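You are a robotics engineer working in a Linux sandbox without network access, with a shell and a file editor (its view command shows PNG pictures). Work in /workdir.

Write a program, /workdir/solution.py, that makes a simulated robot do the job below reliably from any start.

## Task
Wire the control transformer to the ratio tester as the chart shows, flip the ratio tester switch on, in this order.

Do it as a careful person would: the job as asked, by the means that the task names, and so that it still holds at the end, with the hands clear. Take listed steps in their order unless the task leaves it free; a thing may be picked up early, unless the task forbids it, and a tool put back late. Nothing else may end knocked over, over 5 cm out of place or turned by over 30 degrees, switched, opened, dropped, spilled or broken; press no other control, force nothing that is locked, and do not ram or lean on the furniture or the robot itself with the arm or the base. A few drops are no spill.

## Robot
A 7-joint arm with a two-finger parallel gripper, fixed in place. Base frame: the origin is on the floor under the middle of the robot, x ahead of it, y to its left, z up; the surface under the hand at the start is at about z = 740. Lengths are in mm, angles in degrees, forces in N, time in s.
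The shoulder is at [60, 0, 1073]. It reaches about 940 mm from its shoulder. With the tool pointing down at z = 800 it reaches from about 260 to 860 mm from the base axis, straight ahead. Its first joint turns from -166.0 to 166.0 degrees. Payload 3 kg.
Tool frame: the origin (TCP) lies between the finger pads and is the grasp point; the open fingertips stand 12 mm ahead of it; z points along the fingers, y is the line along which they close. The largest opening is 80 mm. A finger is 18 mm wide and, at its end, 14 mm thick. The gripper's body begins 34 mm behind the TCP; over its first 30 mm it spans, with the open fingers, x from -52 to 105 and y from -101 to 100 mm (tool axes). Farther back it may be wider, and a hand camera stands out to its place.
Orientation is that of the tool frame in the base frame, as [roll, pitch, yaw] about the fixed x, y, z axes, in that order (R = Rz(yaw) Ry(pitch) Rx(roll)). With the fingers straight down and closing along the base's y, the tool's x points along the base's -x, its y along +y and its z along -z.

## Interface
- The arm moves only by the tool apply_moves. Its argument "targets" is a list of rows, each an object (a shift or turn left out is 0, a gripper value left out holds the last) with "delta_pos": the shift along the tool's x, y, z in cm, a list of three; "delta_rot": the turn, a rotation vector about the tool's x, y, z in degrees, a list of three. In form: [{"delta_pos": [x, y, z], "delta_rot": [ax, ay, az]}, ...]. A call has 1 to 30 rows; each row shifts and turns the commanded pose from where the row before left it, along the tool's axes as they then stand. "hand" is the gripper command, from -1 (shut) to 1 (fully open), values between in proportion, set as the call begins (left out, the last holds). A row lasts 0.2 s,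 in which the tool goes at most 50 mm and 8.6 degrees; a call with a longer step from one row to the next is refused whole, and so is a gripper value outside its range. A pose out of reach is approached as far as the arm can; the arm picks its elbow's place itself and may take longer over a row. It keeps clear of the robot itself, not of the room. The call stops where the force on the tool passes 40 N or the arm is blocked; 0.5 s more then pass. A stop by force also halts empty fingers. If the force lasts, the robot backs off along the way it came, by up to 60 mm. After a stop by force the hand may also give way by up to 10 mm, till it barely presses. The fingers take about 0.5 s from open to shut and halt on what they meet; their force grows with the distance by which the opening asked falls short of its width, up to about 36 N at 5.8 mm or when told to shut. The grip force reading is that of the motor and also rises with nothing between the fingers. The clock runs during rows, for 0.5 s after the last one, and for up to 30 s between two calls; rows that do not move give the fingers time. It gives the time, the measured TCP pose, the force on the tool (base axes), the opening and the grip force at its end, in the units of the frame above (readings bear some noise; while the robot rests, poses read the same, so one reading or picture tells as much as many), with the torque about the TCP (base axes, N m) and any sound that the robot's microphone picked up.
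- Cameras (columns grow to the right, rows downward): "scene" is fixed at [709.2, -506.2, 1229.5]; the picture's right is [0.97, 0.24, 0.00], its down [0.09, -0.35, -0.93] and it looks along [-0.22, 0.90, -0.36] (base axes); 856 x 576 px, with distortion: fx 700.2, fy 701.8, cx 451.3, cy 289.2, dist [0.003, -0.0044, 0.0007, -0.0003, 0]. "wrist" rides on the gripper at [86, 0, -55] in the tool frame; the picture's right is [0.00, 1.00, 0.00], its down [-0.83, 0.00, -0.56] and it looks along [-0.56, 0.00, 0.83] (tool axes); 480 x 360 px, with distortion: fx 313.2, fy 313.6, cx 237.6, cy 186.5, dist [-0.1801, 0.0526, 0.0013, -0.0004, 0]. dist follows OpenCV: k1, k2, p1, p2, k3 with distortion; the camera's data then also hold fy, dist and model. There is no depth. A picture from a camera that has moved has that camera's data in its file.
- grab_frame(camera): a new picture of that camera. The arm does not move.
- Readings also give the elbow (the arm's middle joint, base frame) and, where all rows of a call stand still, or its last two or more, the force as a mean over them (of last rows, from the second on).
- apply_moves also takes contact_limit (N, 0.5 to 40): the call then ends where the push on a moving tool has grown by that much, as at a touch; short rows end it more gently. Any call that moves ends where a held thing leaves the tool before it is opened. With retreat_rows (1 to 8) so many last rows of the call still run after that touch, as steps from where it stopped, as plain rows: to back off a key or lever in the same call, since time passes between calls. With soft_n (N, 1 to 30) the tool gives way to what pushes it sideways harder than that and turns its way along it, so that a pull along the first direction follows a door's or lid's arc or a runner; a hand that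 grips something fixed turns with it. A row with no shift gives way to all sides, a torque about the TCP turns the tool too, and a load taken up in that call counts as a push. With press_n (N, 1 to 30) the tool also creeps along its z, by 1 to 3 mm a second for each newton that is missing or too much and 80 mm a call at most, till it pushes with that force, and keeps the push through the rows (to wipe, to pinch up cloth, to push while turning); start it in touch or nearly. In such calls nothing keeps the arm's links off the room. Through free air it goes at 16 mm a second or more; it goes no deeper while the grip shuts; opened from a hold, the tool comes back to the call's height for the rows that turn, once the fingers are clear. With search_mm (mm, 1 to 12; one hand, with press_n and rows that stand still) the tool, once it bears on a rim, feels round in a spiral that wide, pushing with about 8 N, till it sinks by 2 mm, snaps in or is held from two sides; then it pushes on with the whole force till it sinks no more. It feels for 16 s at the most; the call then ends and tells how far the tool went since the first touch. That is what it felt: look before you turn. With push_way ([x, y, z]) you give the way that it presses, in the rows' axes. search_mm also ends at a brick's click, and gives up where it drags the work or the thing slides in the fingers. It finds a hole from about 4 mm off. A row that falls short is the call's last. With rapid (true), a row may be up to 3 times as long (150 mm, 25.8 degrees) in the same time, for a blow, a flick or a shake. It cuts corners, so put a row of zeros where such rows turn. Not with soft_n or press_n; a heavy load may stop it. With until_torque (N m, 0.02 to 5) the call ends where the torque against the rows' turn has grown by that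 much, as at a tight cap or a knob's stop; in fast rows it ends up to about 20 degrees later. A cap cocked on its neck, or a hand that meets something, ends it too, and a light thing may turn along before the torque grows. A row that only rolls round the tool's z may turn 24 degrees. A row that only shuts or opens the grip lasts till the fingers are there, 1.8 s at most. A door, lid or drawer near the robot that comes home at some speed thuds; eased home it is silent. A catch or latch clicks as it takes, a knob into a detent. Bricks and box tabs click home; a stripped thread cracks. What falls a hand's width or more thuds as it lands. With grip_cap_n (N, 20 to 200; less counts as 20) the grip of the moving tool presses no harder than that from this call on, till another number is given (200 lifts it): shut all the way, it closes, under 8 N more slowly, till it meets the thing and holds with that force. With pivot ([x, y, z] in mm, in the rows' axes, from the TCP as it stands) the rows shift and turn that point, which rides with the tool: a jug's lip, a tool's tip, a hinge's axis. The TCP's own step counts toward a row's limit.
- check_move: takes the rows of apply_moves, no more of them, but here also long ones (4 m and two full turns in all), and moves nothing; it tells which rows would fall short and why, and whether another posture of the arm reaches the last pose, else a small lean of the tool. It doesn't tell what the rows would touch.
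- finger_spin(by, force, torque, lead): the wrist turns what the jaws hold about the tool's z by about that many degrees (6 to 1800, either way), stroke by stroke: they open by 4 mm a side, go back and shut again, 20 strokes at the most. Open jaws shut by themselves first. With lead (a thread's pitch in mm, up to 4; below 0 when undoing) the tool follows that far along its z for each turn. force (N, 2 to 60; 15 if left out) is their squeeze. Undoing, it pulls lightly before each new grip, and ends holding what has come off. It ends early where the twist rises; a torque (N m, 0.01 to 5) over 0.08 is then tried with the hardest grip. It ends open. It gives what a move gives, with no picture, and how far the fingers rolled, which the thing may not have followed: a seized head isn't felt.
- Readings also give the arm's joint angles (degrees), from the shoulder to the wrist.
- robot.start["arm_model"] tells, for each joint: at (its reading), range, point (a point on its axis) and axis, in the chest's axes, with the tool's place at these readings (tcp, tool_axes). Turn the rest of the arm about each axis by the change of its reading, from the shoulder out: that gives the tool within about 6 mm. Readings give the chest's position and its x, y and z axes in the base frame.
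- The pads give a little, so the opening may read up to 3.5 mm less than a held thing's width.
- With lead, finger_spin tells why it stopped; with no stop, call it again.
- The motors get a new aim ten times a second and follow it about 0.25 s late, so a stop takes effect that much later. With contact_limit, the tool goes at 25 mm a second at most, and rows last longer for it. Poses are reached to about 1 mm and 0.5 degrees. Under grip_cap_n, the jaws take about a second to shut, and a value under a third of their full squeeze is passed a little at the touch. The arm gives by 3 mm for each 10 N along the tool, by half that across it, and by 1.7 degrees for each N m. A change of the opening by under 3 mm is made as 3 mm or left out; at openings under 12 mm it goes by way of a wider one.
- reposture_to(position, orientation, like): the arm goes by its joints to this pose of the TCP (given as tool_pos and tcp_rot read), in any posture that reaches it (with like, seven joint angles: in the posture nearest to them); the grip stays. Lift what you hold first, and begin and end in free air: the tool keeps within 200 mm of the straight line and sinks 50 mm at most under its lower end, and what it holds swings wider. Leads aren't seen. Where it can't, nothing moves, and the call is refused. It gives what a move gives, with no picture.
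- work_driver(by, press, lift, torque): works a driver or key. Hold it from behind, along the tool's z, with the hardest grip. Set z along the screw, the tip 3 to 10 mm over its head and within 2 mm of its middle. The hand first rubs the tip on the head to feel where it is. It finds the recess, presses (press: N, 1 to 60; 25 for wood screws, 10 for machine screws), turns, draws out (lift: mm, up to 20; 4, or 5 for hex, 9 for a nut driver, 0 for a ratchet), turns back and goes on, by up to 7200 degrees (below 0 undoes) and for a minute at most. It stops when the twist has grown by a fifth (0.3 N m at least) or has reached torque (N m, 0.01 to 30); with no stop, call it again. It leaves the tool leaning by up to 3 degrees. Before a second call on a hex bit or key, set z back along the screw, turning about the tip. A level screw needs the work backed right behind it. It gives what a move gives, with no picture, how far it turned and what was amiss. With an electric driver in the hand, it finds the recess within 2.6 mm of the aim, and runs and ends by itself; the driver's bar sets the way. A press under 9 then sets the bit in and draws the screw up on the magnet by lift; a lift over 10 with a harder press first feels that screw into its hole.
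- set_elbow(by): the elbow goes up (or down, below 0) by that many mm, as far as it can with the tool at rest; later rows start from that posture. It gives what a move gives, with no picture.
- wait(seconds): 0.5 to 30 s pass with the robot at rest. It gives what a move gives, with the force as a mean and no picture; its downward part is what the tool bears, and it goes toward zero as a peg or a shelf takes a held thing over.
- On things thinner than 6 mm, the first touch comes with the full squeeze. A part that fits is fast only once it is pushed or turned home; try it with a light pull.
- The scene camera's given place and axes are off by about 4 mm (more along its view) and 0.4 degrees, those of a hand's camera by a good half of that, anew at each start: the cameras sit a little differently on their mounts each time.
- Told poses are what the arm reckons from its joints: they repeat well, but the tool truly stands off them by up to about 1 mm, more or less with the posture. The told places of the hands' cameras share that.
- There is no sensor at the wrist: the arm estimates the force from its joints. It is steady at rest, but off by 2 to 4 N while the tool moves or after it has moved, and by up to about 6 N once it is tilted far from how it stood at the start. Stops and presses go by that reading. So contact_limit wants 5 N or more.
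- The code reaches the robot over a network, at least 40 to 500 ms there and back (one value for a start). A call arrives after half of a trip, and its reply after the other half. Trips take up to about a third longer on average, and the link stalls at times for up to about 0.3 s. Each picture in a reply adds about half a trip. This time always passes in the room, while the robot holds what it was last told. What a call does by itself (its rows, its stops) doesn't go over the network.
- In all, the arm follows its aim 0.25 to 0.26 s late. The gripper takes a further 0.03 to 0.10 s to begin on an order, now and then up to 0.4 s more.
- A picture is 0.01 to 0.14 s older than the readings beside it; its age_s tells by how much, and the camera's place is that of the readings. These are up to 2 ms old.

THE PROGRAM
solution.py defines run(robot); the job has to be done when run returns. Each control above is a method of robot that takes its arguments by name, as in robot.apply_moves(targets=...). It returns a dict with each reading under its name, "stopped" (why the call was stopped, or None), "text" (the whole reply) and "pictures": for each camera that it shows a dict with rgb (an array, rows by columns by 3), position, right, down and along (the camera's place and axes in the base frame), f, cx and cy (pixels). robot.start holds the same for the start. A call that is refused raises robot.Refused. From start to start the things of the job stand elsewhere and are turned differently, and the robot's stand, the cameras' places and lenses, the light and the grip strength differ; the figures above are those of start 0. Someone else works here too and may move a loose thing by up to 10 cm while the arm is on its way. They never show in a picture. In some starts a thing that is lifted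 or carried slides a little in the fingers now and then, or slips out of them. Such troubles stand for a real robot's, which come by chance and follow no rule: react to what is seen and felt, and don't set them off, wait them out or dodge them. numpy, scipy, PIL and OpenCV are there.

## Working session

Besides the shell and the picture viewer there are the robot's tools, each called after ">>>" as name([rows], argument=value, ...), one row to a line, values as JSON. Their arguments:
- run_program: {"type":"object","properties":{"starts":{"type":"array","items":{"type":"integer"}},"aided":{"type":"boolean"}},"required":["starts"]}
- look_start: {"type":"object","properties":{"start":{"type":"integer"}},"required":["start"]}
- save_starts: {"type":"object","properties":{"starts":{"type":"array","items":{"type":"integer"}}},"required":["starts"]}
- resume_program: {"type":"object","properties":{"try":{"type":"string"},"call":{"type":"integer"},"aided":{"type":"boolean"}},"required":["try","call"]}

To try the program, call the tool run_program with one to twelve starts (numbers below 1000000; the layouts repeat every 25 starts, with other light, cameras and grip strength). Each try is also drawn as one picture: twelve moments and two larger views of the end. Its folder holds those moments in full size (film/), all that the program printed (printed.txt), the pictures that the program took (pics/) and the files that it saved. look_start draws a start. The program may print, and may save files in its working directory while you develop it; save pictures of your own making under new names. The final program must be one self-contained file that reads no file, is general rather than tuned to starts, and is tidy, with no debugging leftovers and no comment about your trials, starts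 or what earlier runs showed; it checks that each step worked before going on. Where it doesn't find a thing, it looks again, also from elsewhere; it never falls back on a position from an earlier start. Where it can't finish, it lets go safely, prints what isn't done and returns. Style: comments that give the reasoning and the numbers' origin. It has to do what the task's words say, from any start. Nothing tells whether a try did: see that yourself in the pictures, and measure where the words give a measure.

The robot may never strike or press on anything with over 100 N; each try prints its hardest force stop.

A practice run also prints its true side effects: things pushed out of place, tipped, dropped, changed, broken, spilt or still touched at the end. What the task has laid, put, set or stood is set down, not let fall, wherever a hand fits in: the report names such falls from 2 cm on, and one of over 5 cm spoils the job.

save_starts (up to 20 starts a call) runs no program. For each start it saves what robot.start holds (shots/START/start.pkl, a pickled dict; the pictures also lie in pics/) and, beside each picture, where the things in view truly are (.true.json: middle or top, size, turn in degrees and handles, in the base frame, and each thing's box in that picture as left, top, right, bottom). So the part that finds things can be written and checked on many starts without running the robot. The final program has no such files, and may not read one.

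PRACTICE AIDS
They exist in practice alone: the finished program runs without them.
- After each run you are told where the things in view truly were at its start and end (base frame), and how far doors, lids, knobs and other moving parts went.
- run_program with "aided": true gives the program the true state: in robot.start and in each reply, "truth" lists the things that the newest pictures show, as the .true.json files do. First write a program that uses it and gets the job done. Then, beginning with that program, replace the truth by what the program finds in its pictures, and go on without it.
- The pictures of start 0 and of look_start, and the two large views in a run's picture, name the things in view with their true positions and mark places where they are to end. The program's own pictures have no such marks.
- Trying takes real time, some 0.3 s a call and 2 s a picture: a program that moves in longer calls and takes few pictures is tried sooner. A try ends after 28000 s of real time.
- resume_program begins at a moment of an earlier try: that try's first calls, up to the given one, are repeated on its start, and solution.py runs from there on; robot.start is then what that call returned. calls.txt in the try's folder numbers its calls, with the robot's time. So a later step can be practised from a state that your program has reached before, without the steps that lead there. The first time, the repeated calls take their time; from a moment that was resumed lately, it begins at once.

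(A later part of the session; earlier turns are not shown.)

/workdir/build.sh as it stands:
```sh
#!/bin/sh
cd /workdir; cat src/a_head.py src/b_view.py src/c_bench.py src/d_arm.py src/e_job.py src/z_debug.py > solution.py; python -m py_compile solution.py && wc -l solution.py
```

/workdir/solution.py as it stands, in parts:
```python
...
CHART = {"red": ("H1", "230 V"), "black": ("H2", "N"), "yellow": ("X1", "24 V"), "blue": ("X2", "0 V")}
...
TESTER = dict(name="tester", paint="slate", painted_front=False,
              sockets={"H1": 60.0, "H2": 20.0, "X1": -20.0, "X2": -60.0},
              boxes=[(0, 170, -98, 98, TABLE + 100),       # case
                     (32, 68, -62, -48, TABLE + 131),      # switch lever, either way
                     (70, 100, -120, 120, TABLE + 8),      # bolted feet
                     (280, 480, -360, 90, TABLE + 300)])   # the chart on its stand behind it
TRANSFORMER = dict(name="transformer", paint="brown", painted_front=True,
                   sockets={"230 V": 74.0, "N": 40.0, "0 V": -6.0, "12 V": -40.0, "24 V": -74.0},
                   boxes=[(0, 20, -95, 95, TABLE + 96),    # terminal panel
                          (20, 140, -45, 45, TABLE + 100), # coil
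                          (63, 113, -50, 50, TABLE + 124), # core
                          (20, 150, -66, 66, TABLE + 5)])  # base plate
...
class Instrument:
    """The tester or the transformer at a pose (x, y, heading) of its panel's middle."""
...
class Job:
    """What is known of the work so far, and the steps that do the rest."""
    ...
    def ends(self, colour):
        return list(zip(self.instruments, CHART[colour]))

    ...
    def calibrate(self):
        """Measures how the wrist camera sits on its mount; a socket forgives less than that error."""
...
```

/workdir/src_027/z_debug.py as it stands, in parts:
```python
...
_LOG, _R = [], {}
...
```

>>> run_program(starts=[201,202,203,204,205,206,207,209,210,212,216,223])

```text
start 201: the program ran to its end; ended at 652 s after 409 calls; force stops 0; side effects: none; picture: runs/027_start201/film.png
truly, at the start (base frame, mm): red test lead middle [534.0, -48.0, 742.0]; red plug middle [567.0, 86.0, 746.0], turned -24.0 degrees; red plug middle [613.0, 65.0, 746.0], turned -24.0 degrees; black test lead middle [69.0, 530.0, 742.0]; black plug middle [72.0, 668.0, 746.0], turned -12.0 degrees; black plug middle [121.0, 658.0, 746.0], turned -12.0 degrees; yellow test lead middle [673.0, 40.0, 742.0]; yellow plug middle [732.0, 164.0, 746.0], turned -36.0 degrees; yellow plug middle [773.0, 135.0, 746.0], turned -36.0 degrees; blue test lead middle [181.0, 437.0, 742.0]; blue plug middle [217.0, 570.0, 746.0], turned -26.0 degrees; blue plug middle [262.0, 548.0, 746.0], turned -26.0 degrees; ratio tester switch middle [432.0, 460.0, 862.0], turned to -25.0 degrees (shut -25.0, open 25.0)
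truly, at the end (base frame, mm): red test lead middle [286.0, 346.0, 766.0]; red plug middle [427.0, 298.0, 790.0], turned -64.0 degrees; red plug middle [311.0, 503.0, 790.0], turned -46.0 degrees; black test lead middle [308.0, 322.0, 765.0]; black plug middle [442.0, 268.0, 790.0], turned -64.0 degrees; black plug middle [341.0, 475.0, 790.0], turned -45.0 degrees; yellow test lead middle [350.0, 258.0, 774.0]; yellow plug middle [492.0, 166.0, 790.0], turned -64.0 degrees; yellow plug middle [368.0, 446.0, 790.0], turned -45.0 degrees; blue test lead middle [339.0, 273.0, 767.0]; blue plug middle [462.0, 227.0, 790.0], turned -64.0 degrees; blue plug middle [397.0, 418.0, 790.0], turned -45.0 degrees; ratio tester switch middle [445.0, 473.0, 862.0], turned to 25.0 degrees (shut -25.0, open 25.0); control transformer middle [539.0, 271.0, 802.0], turned -64.0 degrees
truly, parts that move: ratio tester switch turns from -25 (shut) to 25 (open) degrees: -25 at the start, -25 to 25 on the way, 25 at the end
Done: all four leads are connected and the tester is switched on.

start 202: the program ran to its end; ended at 828 s after 486 calls; force stops 0; side effects: none; picture: runs/027_start202/film.png
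truly, at the start (base frame, mm): red test lead middle [556.0, 115.0, 742.0]; red plug middle [608.0, 243.0, 746.0], turned -33.0 degrees; red plug middle [650.0, 216.0, 746.0], turned -33.0 degrees; black test lead middle [174.0, 669.0, 742.0]; black plug middle [243.0, 738.0, 746.0], turned -9.0 degrees; black plug middle [292.0, 730.0, 746.0], turned -9.0 degrees; yellow test lead middle [579.0, -86.0, 742.0]; yellow plug middle [588.0, 52.0, 746.0], turned -14.0 degrees; yellow plug middle [637.0, 40.0, 746.0], turned -14.0 degrees; blue test lead middle [121.0, 520.0, 742.0]; blue plug middle [174.0, 647.0, 746.0], turned -33.0 degrees; blue plug middle [216.0, 620.0, 746.0], turned -33.0 degrees; ratio tester switch middle [396.0, 495.0, 862.0], turned to -25.0 degrees (shut -25.0, open 25.0)
truly, at the end (base frame, mm): red test lead middle [280.0, 372.0, 774.0]; red plug middle [433.0, 368.0, 790.0], turned -43.0 degrees; red plug middle [276.0, 538.0, 790.0], turned -45.0 degrees; black test lead middle [321.0, 372.0, 775.0]; black plug middle [305.0, 510.0, 790.0], turned -44.0 degrees; black plug middle [458.0, 345.0, 790.0], turned -43.0 degrees; yellow test lead middle [369.0, 307.0, 776.0]; yellow plug middle [542.0, 269.0, 790.0], turned -43.0 degrees; yellow plug middle [333.0, 482.0, 790.0], turned -45.0 degrees; blue test lead middle [351.0, 309.0, 764.0]; blue plug middle [492.0, 315.0, 790.0], turned -43.0 degrees; blue plug middle [361.0, 453.0, 790.0], turned -45.0 degrees; ratio tester switch middle [410.0, 509.0, 862.0], turned to 25.0 degrees (shut -25.0, open 25.0); control transformer middle [547.0, 384.0, 802.0], turned -42.0 degrees
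truly, parts that move: ratio tester switch turns from -25 (shut) to 25 (open) degrees: -25 at the start, -25 to 25 on the way, 25 at the end
Done: all four leads are connected and the tester is switched on.

start 203: the program ran to its end; ended at 697 s after 464 calls; force stops 0; side effects: none; picture: runs/027_start203/film.png
truly, at the start (base frame, mm): red test lead middle [383.0, -224.0, 742.0]; red plug middle [517.0, -190.0, 746.0], turned -86.0 degrees; red plug middle [520.0, -240.0, 746.0], turned -86.0 degrees; black test lead middle [558.0, 402.0, 744.0]; black plug middle [677.0, 467.0, 746.0], turned -74.0 degrees; black plug middle [697.0, 420.0, 746.0], turned -73.0 degrees; yellow test lead middle [502.0, -294.0, 742.0]; yellow plug middle [643.0, -310.0, 746.0], turned -118.0 degrees; yellow plug middle [619.0, -354.0, 746.0], turned -118.0 degrees; blue test lead middle [452.0, 372.0, 742.0]; blue plug middle [586.0, 404.0, 746.0], turned -87.0 degrees; blue plug middle [589.0, 354.0, 746.0], turned -85.0 degrees; ratio tester switch middle [630.0, 170.0, 862.0], turned to -25.0 degrees (shut -25.0, open 25.0)
truly, at the end (base frame, mm): red test lead middle [479.0, 160.0, 769.0]; red plug middle [575.0, 34.0, 790.0], turned -98.0 degrees; red plug middle [577.0, 285.0, 790.0], turned -90.0 degrees; black test lead middle [491.0, 125.0, 770.0]; black plug middle [576.0, 245.0, 790.0], turned -90.0 degrees; black plug middle [570.0, 0.0, 790.0], turned 82.0 degrees; yellow test lead middle [469.0, 48.0, 773.0]; yellow plug middle [555.0, -113.0, 790.0], turned -98.0 degrees; yellow plug middle [576.0, 205.0, 790.0], turned -90.0 degrees; blue test lead middle [483.0, 47.0, 775.0]; blue plug middle [577.0, 165.0, 790.0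], turned -89.0 degrees; blue plug middle [563.0, -45.0, 790.0], turned -98.0 degrees; ratio tester switch middle [650.0, 170.0, 862.0], turned to 25.0 degrees (shut -25.0, open 25.0); control transformer middle [652.0, -51.0, 802.0], turned -98.0 degrees
truly, parts that move: ratio tester switch turns from -25 (shut) to 25 (open) degrees: -25 at the start, -25 to 25 on the way, 25 at the end
Done: all four leads are connected and the tester is switched on.

start 204: the program ran to its end; ended at 645 s after 411 calls; force stops 0; side effects: none; picture: runs/027_start204/film.png
truly, at the start (base frame, mm): red test lead middle [547.0, -274.0, 742.0]; red plug middle [665.0, -241.0, 746.0], turned -62.0 degrees; red plug middle [688.0, -285.0, 746.0], turned -62.0 degrees; black test lead middle [554.0, 508.0, 742.0]; black plug middle [682.0, 557.0, 746.0], turned -79.0 degrees; black plug middle [692.0, 508.0, 746.0], turned -79.0 degrees; yellow test lead middle [342.0, -377.0, 742.0]; yellow plug middle [452.0, -294.0, 746.0], turned -63.0 degrees; yellow plug middle [474.0, -339.0, 746.0], turned -64.0 degrees; blue test lead middle [389.0, 279.0, 742.0]; blue plug middle [517.0, 329.0, 746.0], turned -79.0 degrees; blue plug middle [527.0, 280.0, 746.0], turned -79.0 degrees; ratio tester switch middle [630.0, 170.0, 862.0], turned to -25.0 degrees (shut -25.0, open 25.0); control transformer middle [611.0, -11.0, 802.0], turned -96.0 degrees
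truly, at the end (base frame, mm): red test lead middle [447.0, 155.0, 777.0]; red plug middle [532.0, 72.0, 790.0], turned -96.0 degrees; red plug middle [576.0, 285.0, 790.0], turned -90.0 degrees; black test lead middle [464.0, 156.0, 762.0]; black plug middle [527.0, 39.0, 790.0], turned -97.0 degrees; black plug middle [577.0, 245.0, 790.0], turned -90.0 degrees; yellow test lead middle [448.0, 76.0, 775.0]; yellow plug middle [515.0, -75.0, 790.0], turned -97.0 degrees; yellow plug middle [576.0, 205.0, 790.0], turned -90.0 degrees; blue test lead middle [446.0, 97.0, 762.0]; blue plug middle [523.0, -7.0, 790.0], turned -97.0 degrees; blue plug middle [577.0, 165.0, 790.0], turned -90.0 degrees; ratio tester switch middle [650.0, 170.0, 862.0], turned to 25.0 degrees (shut -25.0, open 25.0); control transformer middle [611.0, -11.0, 802.0], turned -96.0 degrees
truly, parts that move: ratio tester switch turns from -25 (shut) to 25 (open) degrees: -25 at the start, -25 to 25 on the way, 25 at the end
Done: all four leads are connected and the tester is switched on.

start 205: the program ran to its end; ended at 671 s after 441 calls; force stops 0; side effects: none; picture: runs/027_start205/film.png
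truly, at the start (base frame, mm): red test lead middle [572.0, -206.0, 742.0]; red plug middle [710.0, -193.0, 746.0], turned -95.0 degrees; red plug middle [705.0, -243.0, 746.0], turned -95.0 degrees; black test lead middle [451.0, 508.0, 742.0]; black plug middle [587.0, 526.0, 746.0], turned -93.0 degrees; black plug middle [585.0, 476.0, 746.0], turned -93.0 degrees; yellow test lead middle [448.0, -311.0, 742.0]; yellow plug middle [586.0, -319.0, 746.0], turned -104.0 degrees; yellow plug middle [574.0, -368.0, 746.0], turned -104.0 degrees; blue test lead middle [360.0, 398.0, 742.0]; blue plug middle [498.0, 390.0, 746.0], turned -103.0 degrees; blue plug middle [486.0, 342.0, 746.0], turned -103.0 degrees; ratio tester switch middle [630.0, 170.0, 862.0], turned to -25.0 degrees (shut -25.0, open 25.0)
truly, at the end (base frame, mm): red test lead middle [519.0, 142.0, 778.0]; red plug middle [577.0, 285.0, 790.0], turned -90.0 degrees; red plug middle [642.0, 42.0, 790.0], turned -95.0 degrees; black test lead middle [505.0, 117.0, 772.0]; black plug middle [638.0, 8.0, 790.0], turned -96.0 degrees; black plug middle [577.0, 245.0, 790.0], turned -90.0 degrees; yellow test lead middle [510.0, 45.0, 776.0]; yellow plug middle [627.0, -106.0, 790.0], turned -96.0 degrees; yellow plug middle [576.0, 205.0, 790.0], turned -90.0 degrees; blue test lead middle [513.0, 83.0, 773.0]; blue plug middle [634.0, -38.0, 790.0], turned -96.0 degrees; blue plug middle [576.0, 165.0, 790.0], turned -90.0 degrees; ratio tester switch middle [650.0, 170.0, 862.0], turned to 25.0 degrees (shut -25.0, open 25.0); control transformer middle [723.0, -40.0, 802.0], turned -95.0 degrees
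truly, parts that move: ratio tester switch turns from -25 (shut) to 25 (open) degrees: -25 at the start, -25 to 25 on the way, 25 at the end
Done: all four leads are connected and the tester is switched on.

start 206: the program ran to its end; ended at 620 s after 434 calls; force stops 0; side effects: none; picture: runs/027_start206/film.png
truly, at the start (base frame, mm): red test lead middle [714.0, 265.0, 742.0]; red plug middle [772.0, 373.0, 746.0], turned -17.0 degrees; red plug middle [820.0, 358.0, 746.0], turned -17.0 degrees; black test lead middle [-3.0, 721.0, 742.0]; black plug middle [111.0, 799.0, 746.0], turned -66.0 degrees; black plug middle [131.0, 753.0, 746.0], turned -66.0 degrees; yellow test lead middle [567.0, 103.0, 742.0]; yellow plug middle [672.0, 191.0, 746.0], turned -60.0 degrees; yellow plug middle [697.0, 148.0, 746.0], turned -61.0 degrees; blue test lead middle [70.0, 604.0, 742.0]; blue plug middle [201.0, 646.0, 746.0], turned -83.0 degrees; blue plug middle [207.0, 596.0, 746.0], turned -83.0 degrees; ratio tester switch middle [431.0, 602.0, 862.0], turned to -25.0 degrees (shut -25.0, open 25.0)
truly, at the end (base frame, mm): red test lead middle [315.0, 492.0, 767.0]; red plug middle [453.0, 482.0, 790.0], turned -67.0 degrees; red plug middle [312.0, 644.0, 790.0], turned -45.0 degrees; black test lead middle [317.0, 473.0, 762.0]; black plug middle [466.0, 451.0, 790.0], turned -67.0 degrees; black plug middle [340.0, 616.0, 790.0], turned -45.0 degrees; yellow test lead middle [357.0, 410.0, 774.0]; yellow plug middle [511.0, 346.0, 790.0], turned -67.0 degrees; yellow plug middle [369.0, 588.0, 789.0], turned -45.0 degrees; blue test lead middle [346.0, 425.0, 762.0]; blue plug middle [484.0, 409.0, 790.0],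 turned -67.0 degrees; blue plug middle [396.0, 559.0, 790.0], turned -45.0 degrees; ratio tester switch middle [445.0, 615.0, 862.0], turned to 25.0 degrees (shut -25.0, open 25.0); control transformer middle [563.0, 450.0, 802.0], turned -67.0 degrees
truly, parts that move: ratio tester switch turns from -25 (shut) to 25 (open) degrees: -25 at the start, -25 to 25 on the way, 25 at the end
Done: all four leads are connected and the tester is switched on.

start 207: the program ran to its end; ended at 620 s after 439 calls; force stops 1, the hardest at 40 N; side effects: none; picture: runs/027_start207/film.png
truly, at the start (base frame, mm): red test lead middle [705.0, 57.0, 744.0]; red plug middle [708.0, 198.0, 747.0], turned -12.0 degrees; red plug middle [757.0, 183.0, 747.0], turned -11.0 degrees; black test lead middle [63.0, 582.0, 742.0]; black plug middle [114.0, 710.0, 746.0], turned -32.0 degrees; black plug middle [157.0, 683.0, 746.0], turned -32.0 degrees; yellow test lead middle [734.0, 97.0, 743.0]; yellow plug middle [838.0, 188.0, 746.0], turned -60.0 degrees; yellow plug middle [863.0, 145.0, 746.0], turned -57.0 degrees; blue test lead middle [221.0, 473.0, 742.0]; blue plug middle [303.0, 584.0, 746.0], turned -47.0 degrees; blue plug middle [337.0, 548.0, 746.0], turned -47.0 degrees; ratio tester switch middle [502.0, 531.0, 862.0], turned to -25.0 degrees (shut -25.0, open 25.0)
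truly, at the end (base frame, mm): red test lead middle [353.0, 410.0, 778.0]; red plug middle [489.0, 412.0, 790.0], turned -74.0 degrees; red plug middle [383.0, 574.0, 790.0], turned -45.0 degrees; black test lead middle [358.0, 413.0, 762.0]; black plug middle [498.0, 379.0, 790.0], turned -75.0 degrees; black plug middle [411.0, 546.0, 790.0], turned -45.0 degrees; yellow test lead middle [409.0, 366.0, 775.0]; yellow plug middle [440.0, 517.0, 789.0], turned -46.0 degrees; yellow plug middle [529.0, 269.0, 790.0], turned -75.0 degrees; blue test lead middle [387.0, 367.0, 762.0]; blue plug middle [511.0, 335.0, 790.0], turned -75.0 degrees; blue plug middle [467.0, 488.0, 790.0], turned -45.0 degrees; ratio tester switch middle [516.0, 544.0, 862.0], turned to 25.0 degrees (shut -25.0, open 25.0); control transformer middle [595.0, 365.0, 802.0], turned -74.0 degrees
truly, parts that move: ratio tester switch turns from -25 (shut) to 25 (open) degrees: -25 at the start, -25 to 25 on the way, 25 at the end
Done: all four leads are connected and the tester is switched on.

start 209: the program ran to its end; ended at 700 s after 433 calls; force stops 0; side effects: none; picture: runs/027_start209/film.png
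truly, at the start (base frame, mm): red test lead middle [686.0, 133.0, 742.0]; red plug middle [716.0, 267.0, 746.0], turned -23.0 degrees; red plug middle [762.0, 248.0, 746.0], turned -23.0 degrees; black test lead middle [164.0, 725.0, 742.0]; black plug middle [279.0, 803.0, 746.0], turned -66.0 degrees; black plug middle [299.0, 757.0, 746.0], turned -66.0 degrees; yellow test lead middle [751.0, 71.0, 742.0]; yellow plug middle [794.0, 202.0, 746.0], turned -28.0 degrees; yellow plug middle [838.0, 179.0, 746.0], turned -28.0 degrees; blue test lead middle [303.0, 541.0, 742.0]; blue plug middle [312.0, 679.0, 746.0], turned -14.0 degrees; blue plug middle [361.0, 667.0, 746.0], turned -14.0 degrees; ratio tester switch middle [538.0, 566.0, 862.0], turned to -25.0 degrees (shut -25.0, open 25.0)
truly, at the end (base frame, mm): red test lead middle [437.0, 436.0, 773.0]; red plug middle [586.0, 450.0, 790.0], turned -36.0 degrees; red plug middle [419.0, 609.0, 790.0], turned -45.0 degrees; black test lead middle [463.0, 433.0, 766.0]; black plug middle [614.0, 430.0, 790.0], turned -37.0 degrees; black plug middle [447.0, 581.0, 790.0], turned -45.0 degrees; yellow test lead middle [531.0, 387.0, 775.0]; yellow plug middle [706.0, 363.0, 790.0], turned -37.0 degrees; yellow plug middle [475.0, 553.0, 790.0], turned -45.0 degrees; blue test lead middle [511.0, 398.0, 768.0]; blue plug middle [503.0, 523.0, 790.0], turned -44.0 degrees; blue plug middle [650.0, 402.0, 790.0], turned -37.0 degrees; ratio tester switch middle [551.0, 579.0, 862.0], turned to 25.0 degrees (shut -25.0, open 25.0); control transformer middle [698.0, 477.0, 802.0], turned -36.0 degrees
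truly, parts that move: ratio tester switch turns from -25 (shut) to 25 (open) degrees: -25 at the start, -25 to 25 on the way, 25 at the end
Done: all four leads are connected and the tester is switched on.

start 210: the program ran to its end; ended at 626 s after 394 calls; force stops 0; side effects: none; picture: runs/027_start210/film.png
truly, at the start (base frame, mm): red test lead middle [523.0, 137.0, 742.0]; red plug middle [528.0, 275.0, 746.0], turned -12.0 degrees; red plug middle [577.0, 264.0, 746.0], turned -12.0 degrees; black test lead middle [18.0, 659.0, 742.0]; black plug middle [58.0, 791.0, 746.0], turned -27.0 degrees; black plug middle [103.0, 768.0, 746.0], turned -27.0 degrees; yellow test lead middle [729.0, 123.0, 742.0]; yellow plug middle [730.0, 261.0, 746.0], turned -11.0 degrees; yellow plug middle [780.0, 252.0, 746.0], turned -11.0 degrees; blue test lead middle [44.0, 551.0, 740.0]; blue plug middle [112.0, 672.0, 746.0], turned -40.0 degrees; blue plug middle [150.0, 640.0, 746.0], turned -40.0 degrees; ratio tester switch middle [396.0, 637.0, 862.0], turned to -25.0 degrees (shut -25.0, open 25.0); control transformer middle [500.0, 483.0, 802.0], turned -36.0 degrees
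truly, at the end (base frame, mm): red test lead middle [255.0, 504.0, 775.0]; red plug middle [388.0, 453.0, 790.0], turned -36.0 degrees; red plug middle [277.0, 680.0, 790.0], turned -45.0 degrees; black test lead middle [296.0, 486.0, 769.0]; black plug middle [416.0, 435.0, 790.0], turned -36.0 degrees; black plug middle [305.0, 651.0, 790.0], turned -44.0 degrees; yellow test lead middle [352.0, 432.0, 774.0]; yellow plug middle [508.0, 367.0, 790.0], turned -36.0 degrees; yellow plug middle [334.0, 624.0, 790.0], turned -45.0 degrees; blue test lead middle [336.0, 437.0, 768.0]; blue plug middle [454.0, 408.0, 790.0], turned -36.0 degrees; blue plug middle [362.0, 595.0, 790.0], turned -45.0 degrees; ratio tester switch middle [410.0, 650.0, 862.0], turned to 25.0 degrees (shut -25.0, open 25.0); control transformer middle [500.0, 483.0, 802.0], turned -36.0 degrees
truly, parts that move: ratio tester switch turns from -25 (shut) to 25 (open) degrees: -25 at the start, -25 to 25 on the way, 25 at the end
Done: all four leads are connected and the tester is switched on.

start 212: the program ran to its end; ended at 660 s after 421 calls; force stops 0; side effects: none; picture: runs/027_start212/film.png
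truly, at the start (base frame, mm): red test lead middle [477.0, 90.0, 742.0]; red plug middle [548.0, 208.0, 746.0], turned -41.0 degrees; red plug middle [585.0, 175.0, 746.0], turned -41.0 degrees; black test lead middle [-84.0, 694.0, 742.0]; black plug middle [46.0, 740.0, 746.0], turned -81.0 degrees; black plug middle [54.0, 691.0, 746.0], turned -81.0 degrees; yellow test lead middle [683.0, 117.0, 742.0]; yellow plug middle [696.0, 255.0, 746.0], turned -16.0 degrees; yellow plug middle [744.0, 241.0, 746.0], turned -16.0 degrees; blue test lead middle [138.0, 732.0, 742.0]; blue plug middle [236.0, 831.0, 746.0], turned -80.0 degrees; blue plug middle [244.0, 782.0, 746.0], turned -80.0 degrees; ratio tester switch middle [396.0, 566.0, 862.0], turned to -25.0 degrees (shut -25.0, open 25.0)
truly, at the end (base frame, mm): red test lead middle [279.0, 456.0, 767.0]; red plug middle [431.0, 441.0, 790.0], turned -54.0 degrees; red plug middle [276.0, 609.0, 790.0], turned -46.0 degrees; black test lead middle [300.0, 431.0, 765.0]; black plug middle [450.0, 413.0, 790.0], turned -54.0 degrees; black plug middle [304.0, 580.0, 790.0], turned -45.0 degrees; yellow test lead middle [353.0, 374.0, 775.0]; yellow plug middle [519.0, 322.0, 790.0], turned -54.0 degrees; yellow plug middle [334.0, 553.0, 790.0], turned -45.0 degrees; blue test lead middle [346.0, 395.0, 768.0]; blue plug middle [478.0, 377.0, 790.0], turned -54.0 degrees; blue plug middle [361.0, 524.0, 790.0], turned -45.0 degrees; ratio tester switch middle [410.0, 580.0, 862.0], turned to 25.0 degrees (shut -25.0, open 25.0); control transformer middle [546.0, 434.0, 802.0], turned -53.0 degrees
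truly, parts that move: ratio tester switch turns from -25 (shut) to 25 (open) degrees: -25 at the start, -25 to 25 on the way, 25 at the end
Done: all four leads are connected and the tester is switched on.

start 216: the program ran to its end; ended at 654 s after 439 calls; force stops 0; side effects: none; picture: runs/027_start216/film.png
truly, at the start (base frame, mm): red test lead middle [630.0, 220.0, 742.0]; red plug middle [666.0, 342.0, 746.0], turned -10.0 degrees; red plug middle [716.0, 333.0, 746.0], turned -10.0 degrees; black test lead middle [21.0, 664.0, 742.0]; black plug middle [111.0, 769.0, 746.0], turned -51.0 degrees; black plug middle [142.0, 730.0, 746.0], turned -51.0 degrees; yellow test lead middle [602.0, 107.0, 742.0]; yellow plug middle [697.0, 207.0, 746.0], turned -54.0 degrees; yellow plug middle [726.0, 167.0, 746.0], turned -54.0 degrees; blue test lead middle [164.0, 409.0, 742.0]; blue plug middle [178.0, 546.0, 746.0], turned -16.0 degrees; blue plug middle [226.0, 532.0, 746.0], turned -16.0 degrees; ratio tester switch middle [396.0, 566.0, 862.0], turned to -25.0 degrees (shut -25.0, open 25.0)
truly, at the end (base frame, mm): red test lead middle [221.0, 460.0, 764.0]; red plug middle [348.0, 424.0, 790.0], turned -66.0 degrees; red plug middle [276.0, 609.0, 790.0], turned -45.0 degrees; black test lead middle [241.0, 441.0, 762.0]; black plug middle [362.0, 393.0, 790.0], turned -66.0 degrees; black plug middle [305.0, 581.0, 790.0], turned -45.0 degrees; yellow test lead middle [293.0, 379.0, 774.0]; yellow plug middle [408.0, 290.0, 790.0], turned -66.0 degrees; yellow plug middle [334.0, 553.0, 790.0], turned -45.0 degrees; blue test lead middle [298.0, 371.0, 767.0]; blue plug middle [380.0, 352.0, 790.0],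 turned -66.0 degrees; blue plug middle [361.0, 524.0, 790.0], turned -45.0 degrees; ratio tester switch middle [410.0, 579.0, 862.0], turned to 25.0 degrees (shut -25.0, open 25.0); control transformer middle [458.0, 393.0, 802.0], turned -66.0 degrees
truly, parts that move: ratio tester switch turns from -25 (shut) to 25 (open) degrees: -25 at the start, -25 to 25 on the way, 25 at the end
Done: all four leads are connected and the tester is switched on.

start 223: the program ran to its end; ended at 1312 s after 875 calls; force stops 1, the hardest at 40 N; side effects: none; picture: runs/027_start223/film.png
truly, at the start (base frame, mm): red test lead middle [482.0, 147.0, 742.0]; red plug middle [589.0, 234.0, 746.0], turned -61.0 degrees; red plug middle [613.0, 190.0, 746.0], turned -61.0 degrees; black test lead middle [165.0, 655.0, 744.0]; black plug middle [220.0, 786.0, 746.0], turned -33.0 degrees; black plug middle [257.0, 753.0, 746.0], turned -34.0 degrees; yellow test lead middle [778.0, 77.0, 742.0]; yellow plug middle [847.0, 197.0, 746.0], turned -40.0 degrees; yellow plug middle [885.0, 164.0, 746.0], turned -40.0 degrees; blue test lead middle [182.0, 616.0, 744.0]; blue plug middle [306.0, 676.0, 746.0], turned -74.0 degrees; blue plug middle [319.0, 627.0, 746.0], turned -67.0 degrees; ratio tester switch middle [467.0, 495.0, 862.0], turned to -25.0 degrees (shut -25.0, open 25.0)
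truly, at the end (base frame, mm): red test lead middle [412.0, 388.0, 775.0]; red plug middle [522.0, 383.0, 790.0], turned -44.0 degrees; red plug middle [348.0, 538.0, 790.0], turned -44.0 degrees; black test lead middle [422.0, 350.0, 782.0]; black plug middle [546.0, 359.0, 791.0], turned -44.0 degrees; black plug middle [376.0, 510.0, 790.0], turned -45.0 degrees; yellow test lead middle [456.0, 313.0, 775.0]; yellow plug middle [404.0, 482.0, 790.0], turned -44.0 degrees; blue test lead middle [455.0, 338.0, 777.0]; blue plug middle [432.0, 453.0, 790.0], turned -45.0 degrees; blue plug middle [579.0, 328.0, 790.0], turned -48.0 degrees; ratio tester switch middle [480.0, 509.0, 862.0], turned to 25.0 degrees (shut -25.0, open 25.0); control transformer middle [636.0, 396.0, 802.0], turned -44.0 degrees
truly, parts that move: ratio tester switch turns from -25 (shut) to 25 (open) degrees: -25 at the start, -25 to 25 on the way, 25 at the end
Trying again: the lead has slipped out of the fingers.
Trying again: the fingers did not get hold of the black lead.
Trying again: the fingers did not get hold of the black lead.
Trying again: the fingers did not get hold of the black lead.
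Trying again: the fingers did not get hold of the black lead.
Done: all four leads are connected and the tester is switched on.
```

```bash
cd /workdir && for s in 207 223; do echo == $s; grep -v "s \(grab_frame\|apply_moves\|check_move\|reposture_to\)$" runs/027_start$s/calls.txt | cut -c1-200 | head; ls runs/027_start$s | tr '\n' ' '; ls runs/027_start$s/pics | tail -12 | tr '\n' ' '; done
```

```text
== 207
calls.txt film film.png pics printed.txt solution.py 432_wrist.json 432_wrist.png 467_wrist.json 467_wrist.png 470_wrist.json 470_wrist.png 472_wrist.json 472_wrist.png 475_wrist.json 475_wrist.png 481_wrist.json 481_wrist.png == 223
calls.txt film film.png pics printed.txt solution.py 893_wrist.json 893_wrist.png 912_wrist.json 912_wrist.png 914_wrist.json 914_wrist.png 916_wrist.json 916_wrist.png 918_wrist.json 918_wrist.png 931_wrist.json 931_wrist.png 
```

```bash
cd /workdir && python - <<'E'
import cv2,numpy as np
a=[cv2.imread(f'runs/027_start223/pics/{n}_wrist.png') for n in (914,916,931)]
cv2.imwrite('v/p.png',np.hstack(a))
E
./build.sh
```

```text
1677 solution.py
```

View /workdir/v/p.png

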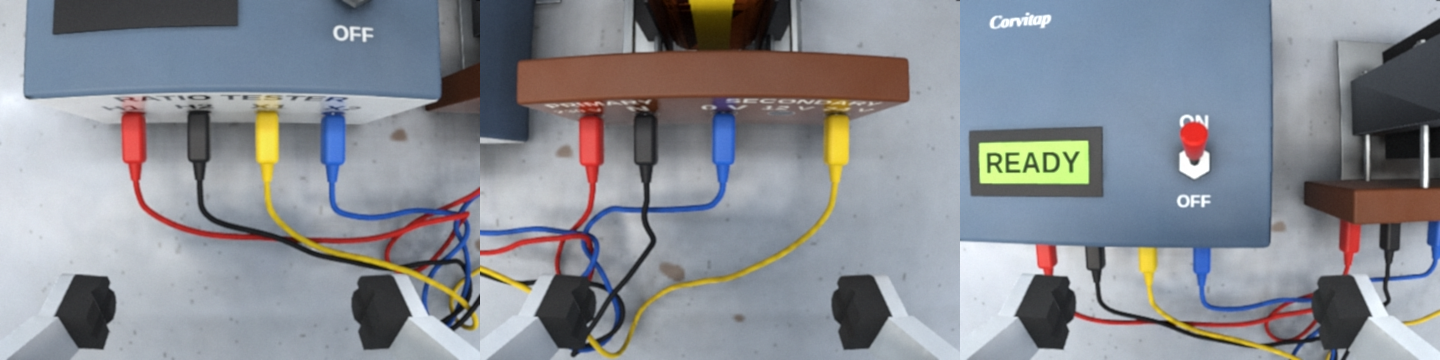

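>>> run_program(starts=[207,223])

```text
start 207: the program ran to its end; ended at 628 s after 437 calls; force stops 0; side effects: none; picture: runs/028_start207/film.png
truly, at the start (base frame, mm): red test lead middle [705.0, 57.0, 744.0]; red plug middle [708.0, 198.0, 747.0], turned -12.0 degrees; red plug middle [757.0, 183.0, 747.0], turned -11.0 degrees; black test lead middle [63.0, 582.0, 742.0]; black plug middle [114.0, 710.0, 746.0], turned -32.0 degrees; black plug middle [157.0, 683.0, 746.0], turned -32.0 degrees; yellow test lead middle [734.0, 97.0, 743.0]; yellow plug middle [838.0, 188.0, 746.0], turned -60.0 degrees; yellow plug middle [863.0, 145.0, 746.0], turned -57.0 degrees; blue test lead middle [221.0, 473.0, 742.0]; blue plug middle [303.0, 584.0, 746.0], turned -47.0 degrees; blue plug middle [337.0, 548.0, 746.0], turned -47.0 degrees; ratio tester switch middle [502.0, 531.0, 862.0], turned to -25.0 degrees (shut -25.0, open 25.0)
truly, at the end (base frame, mm): red test lead middle [355.0, 412.0, 777.0]; red plug middle [489.0, 412.0, 790.0], turned -74.0 degrees; red plug middle [383.0, 574.0, 790.0], turned -45.0 degrees; black test lead middle [359.0, 412.0, 762.0]; black plug middle [499.0, 379.0, 790.0], turned -74.0 degrees; black plug middle [411.0, 546.0, 790.0], turned -45.0 degrees; yellow test lead middle [410.0, 367.0, 775.0]; yellow plug middle [440.0, 518.0, 790.0], turned -45.0 degrees; yellow plug middle [530.0, 270.0, 790.0], turned -75.0 degrees; blue test lead middle [387.0, 371.0, 762.0]; blue plug middle [512.0, 335.0, 790.0], turned -74.0 degrees; blue plug middle [468.0, 489.0, 790.0], turned -45.0 degrees; ratio tester switch middle [516.0, 544.0, 862.0], turned to 25.0 degrees (shut -25.0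, open 25.0); control transformer middle [595.0, 365.0, 802.0], turned -74.0 degrees
truly, parts that move: ratio tester switch turns from -25 (shut) to 25 (open) degrees: -25 at the start, -25 to 25 on the way, 25 at the end
Done: all four leads are connected and the tester is switched on.
[437|628s] end

start 223: the program ran to its end; ended at 1701 s after 1334 calls; force stops 0; side effects: none; picture: runs/028_start223/film.png
truly, at the start (base frame, mm): red test lead middle [482.0, 147.0, 742.0]; red plug middle [589.0, 234.0, 746.0], turned -61.0 degrees; red plug middle [613.0, 190.0, 746.0], turned -61.0 degrees; black test lead middle [165.0, 655.0, 744.0]; black plug middle [220.0, 786.0, 746.0], turned -33.0 degrees; black plug middle [257.0, 753.0, 746.0], turned -34.0 degrees; yellow test lead middle [778.0, 77.0, 742.0]; yellow plug middle [847.0, 197.0, 746.0], turned -40.0 degrees; yellow plug middle [885.0, 164.0, 746.0], turned -40.0 degrees; blue test lead middle [182.0, 616.0, 744.0]; blue plug middle [306.0, 676.0, 746.0], turned -74.0 degrees; blue plug middle [319.0, 627.0, 746.0], turned -67.0 degrees; ratio tester switch middle [467.0, 495.0, 862.0], turned to -25.0 degrees (shut -25.0, open 25.0)
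truly, at the end (base frame, mm): red test lead middle [362.0, 408.0, 773.0]; red plug middle [522.0, 383.0, 790.0], turned -43.0 degrees; red plug middle [347.0, 538.0, 790.0], turned -45.0 degrees; black test lead middle [387.0, 363.0, 777.0]; black plug middle [546.0, 359.0, 790.0], turned -44.0 degrees; black plug middle [376.0, 510.0, 790.0], turned -44.0 degrees; yellow test lead middle [455.0, 313.0, 774.0]; yellow plug middle [629.0, 281.0, 790.0], turned -44.0 degrees; yellow plug middle [404.0, 482.0, 790.0], turned -45.0 degrees; blue test lead middle [355.0, 407.0, 771.0]; blue plug middle [433.0, 454.0, 790.0], turned -45.0 degrees; blue plug middle [292.0, 514.0, 749.0], turned 179.0 degrees; ratio tester switch middle [467.0, 495.0, 862.0], turned to -25.0 degrees (shut -25.0, open 25.0); control transformer middle [636.0, 396.0, 802.0], turned -44.0 degrees
truly, parts that move: ratio tester switch turns from -25 (shut) to 25 (open) degrees: -25 at the start, -25 to -25 on the way, -25 at the end
Trying again: the hand was stopped (stopped in row 6: the force on the tool changed by as much as was asked; the commanded pose now lies on the row's line, as far along as the tool got).
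Trying again: the fingers did not get hold of the blue lead.
Trying again: the fingers did not get hold of the blue lead.
Trying again: the fingers did not get hold of the black lead.
Trying again: the blue lead can't be reached.
Trying again: the blue lead can't be reached.
Trying again: the blue lead can't be reached.
Trying again: the blue lead can't be reached.
Trying again: the blue lead can't be reached.
Trying again: the blue lead can't be reached.
Trying again: the blue lead can't be reached.
Trying again: the blue lead can't be reached.
Trying again: the blue lead can't be reached.
Trying again: the blue lead can't be reached.
Trying again: the blue lead can't be reached.
Trying again: the blue lead can't be reached.
Trying again: the blue lead can't be reached.
Trying again: the blue lead can't be reached.
Trying again: the blue lead can't be reached.
Trying again: the blue lead can't be reached.
Trying again: the blue lead can't be reached.
Trying again: the blue lead can't be reached.
e 1003, in look
    if self.bench.update(self.arm.picture(), *self.instruments) > 400:      # 30 mm of the panel's top
                         ~~~~~~~~~~~~~~~~^^
  File "solution.py", line 859, in picture
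    picture = self.robot.grab_frame(camera="wrist")["pictures"]["wrist"]
              ~~~~~~~~~~~~~~~~~~~~~^^^^^^^^^^^^^^^^
  File "solution.py", line 1655, in call
    if _R['t'] > 1700: raise SystemError('time cap')
                       ^^^^^^^^^^^^^^^^^^^^^^^^^^^^^
SystemError: time cap

[1334|1701s] end
```

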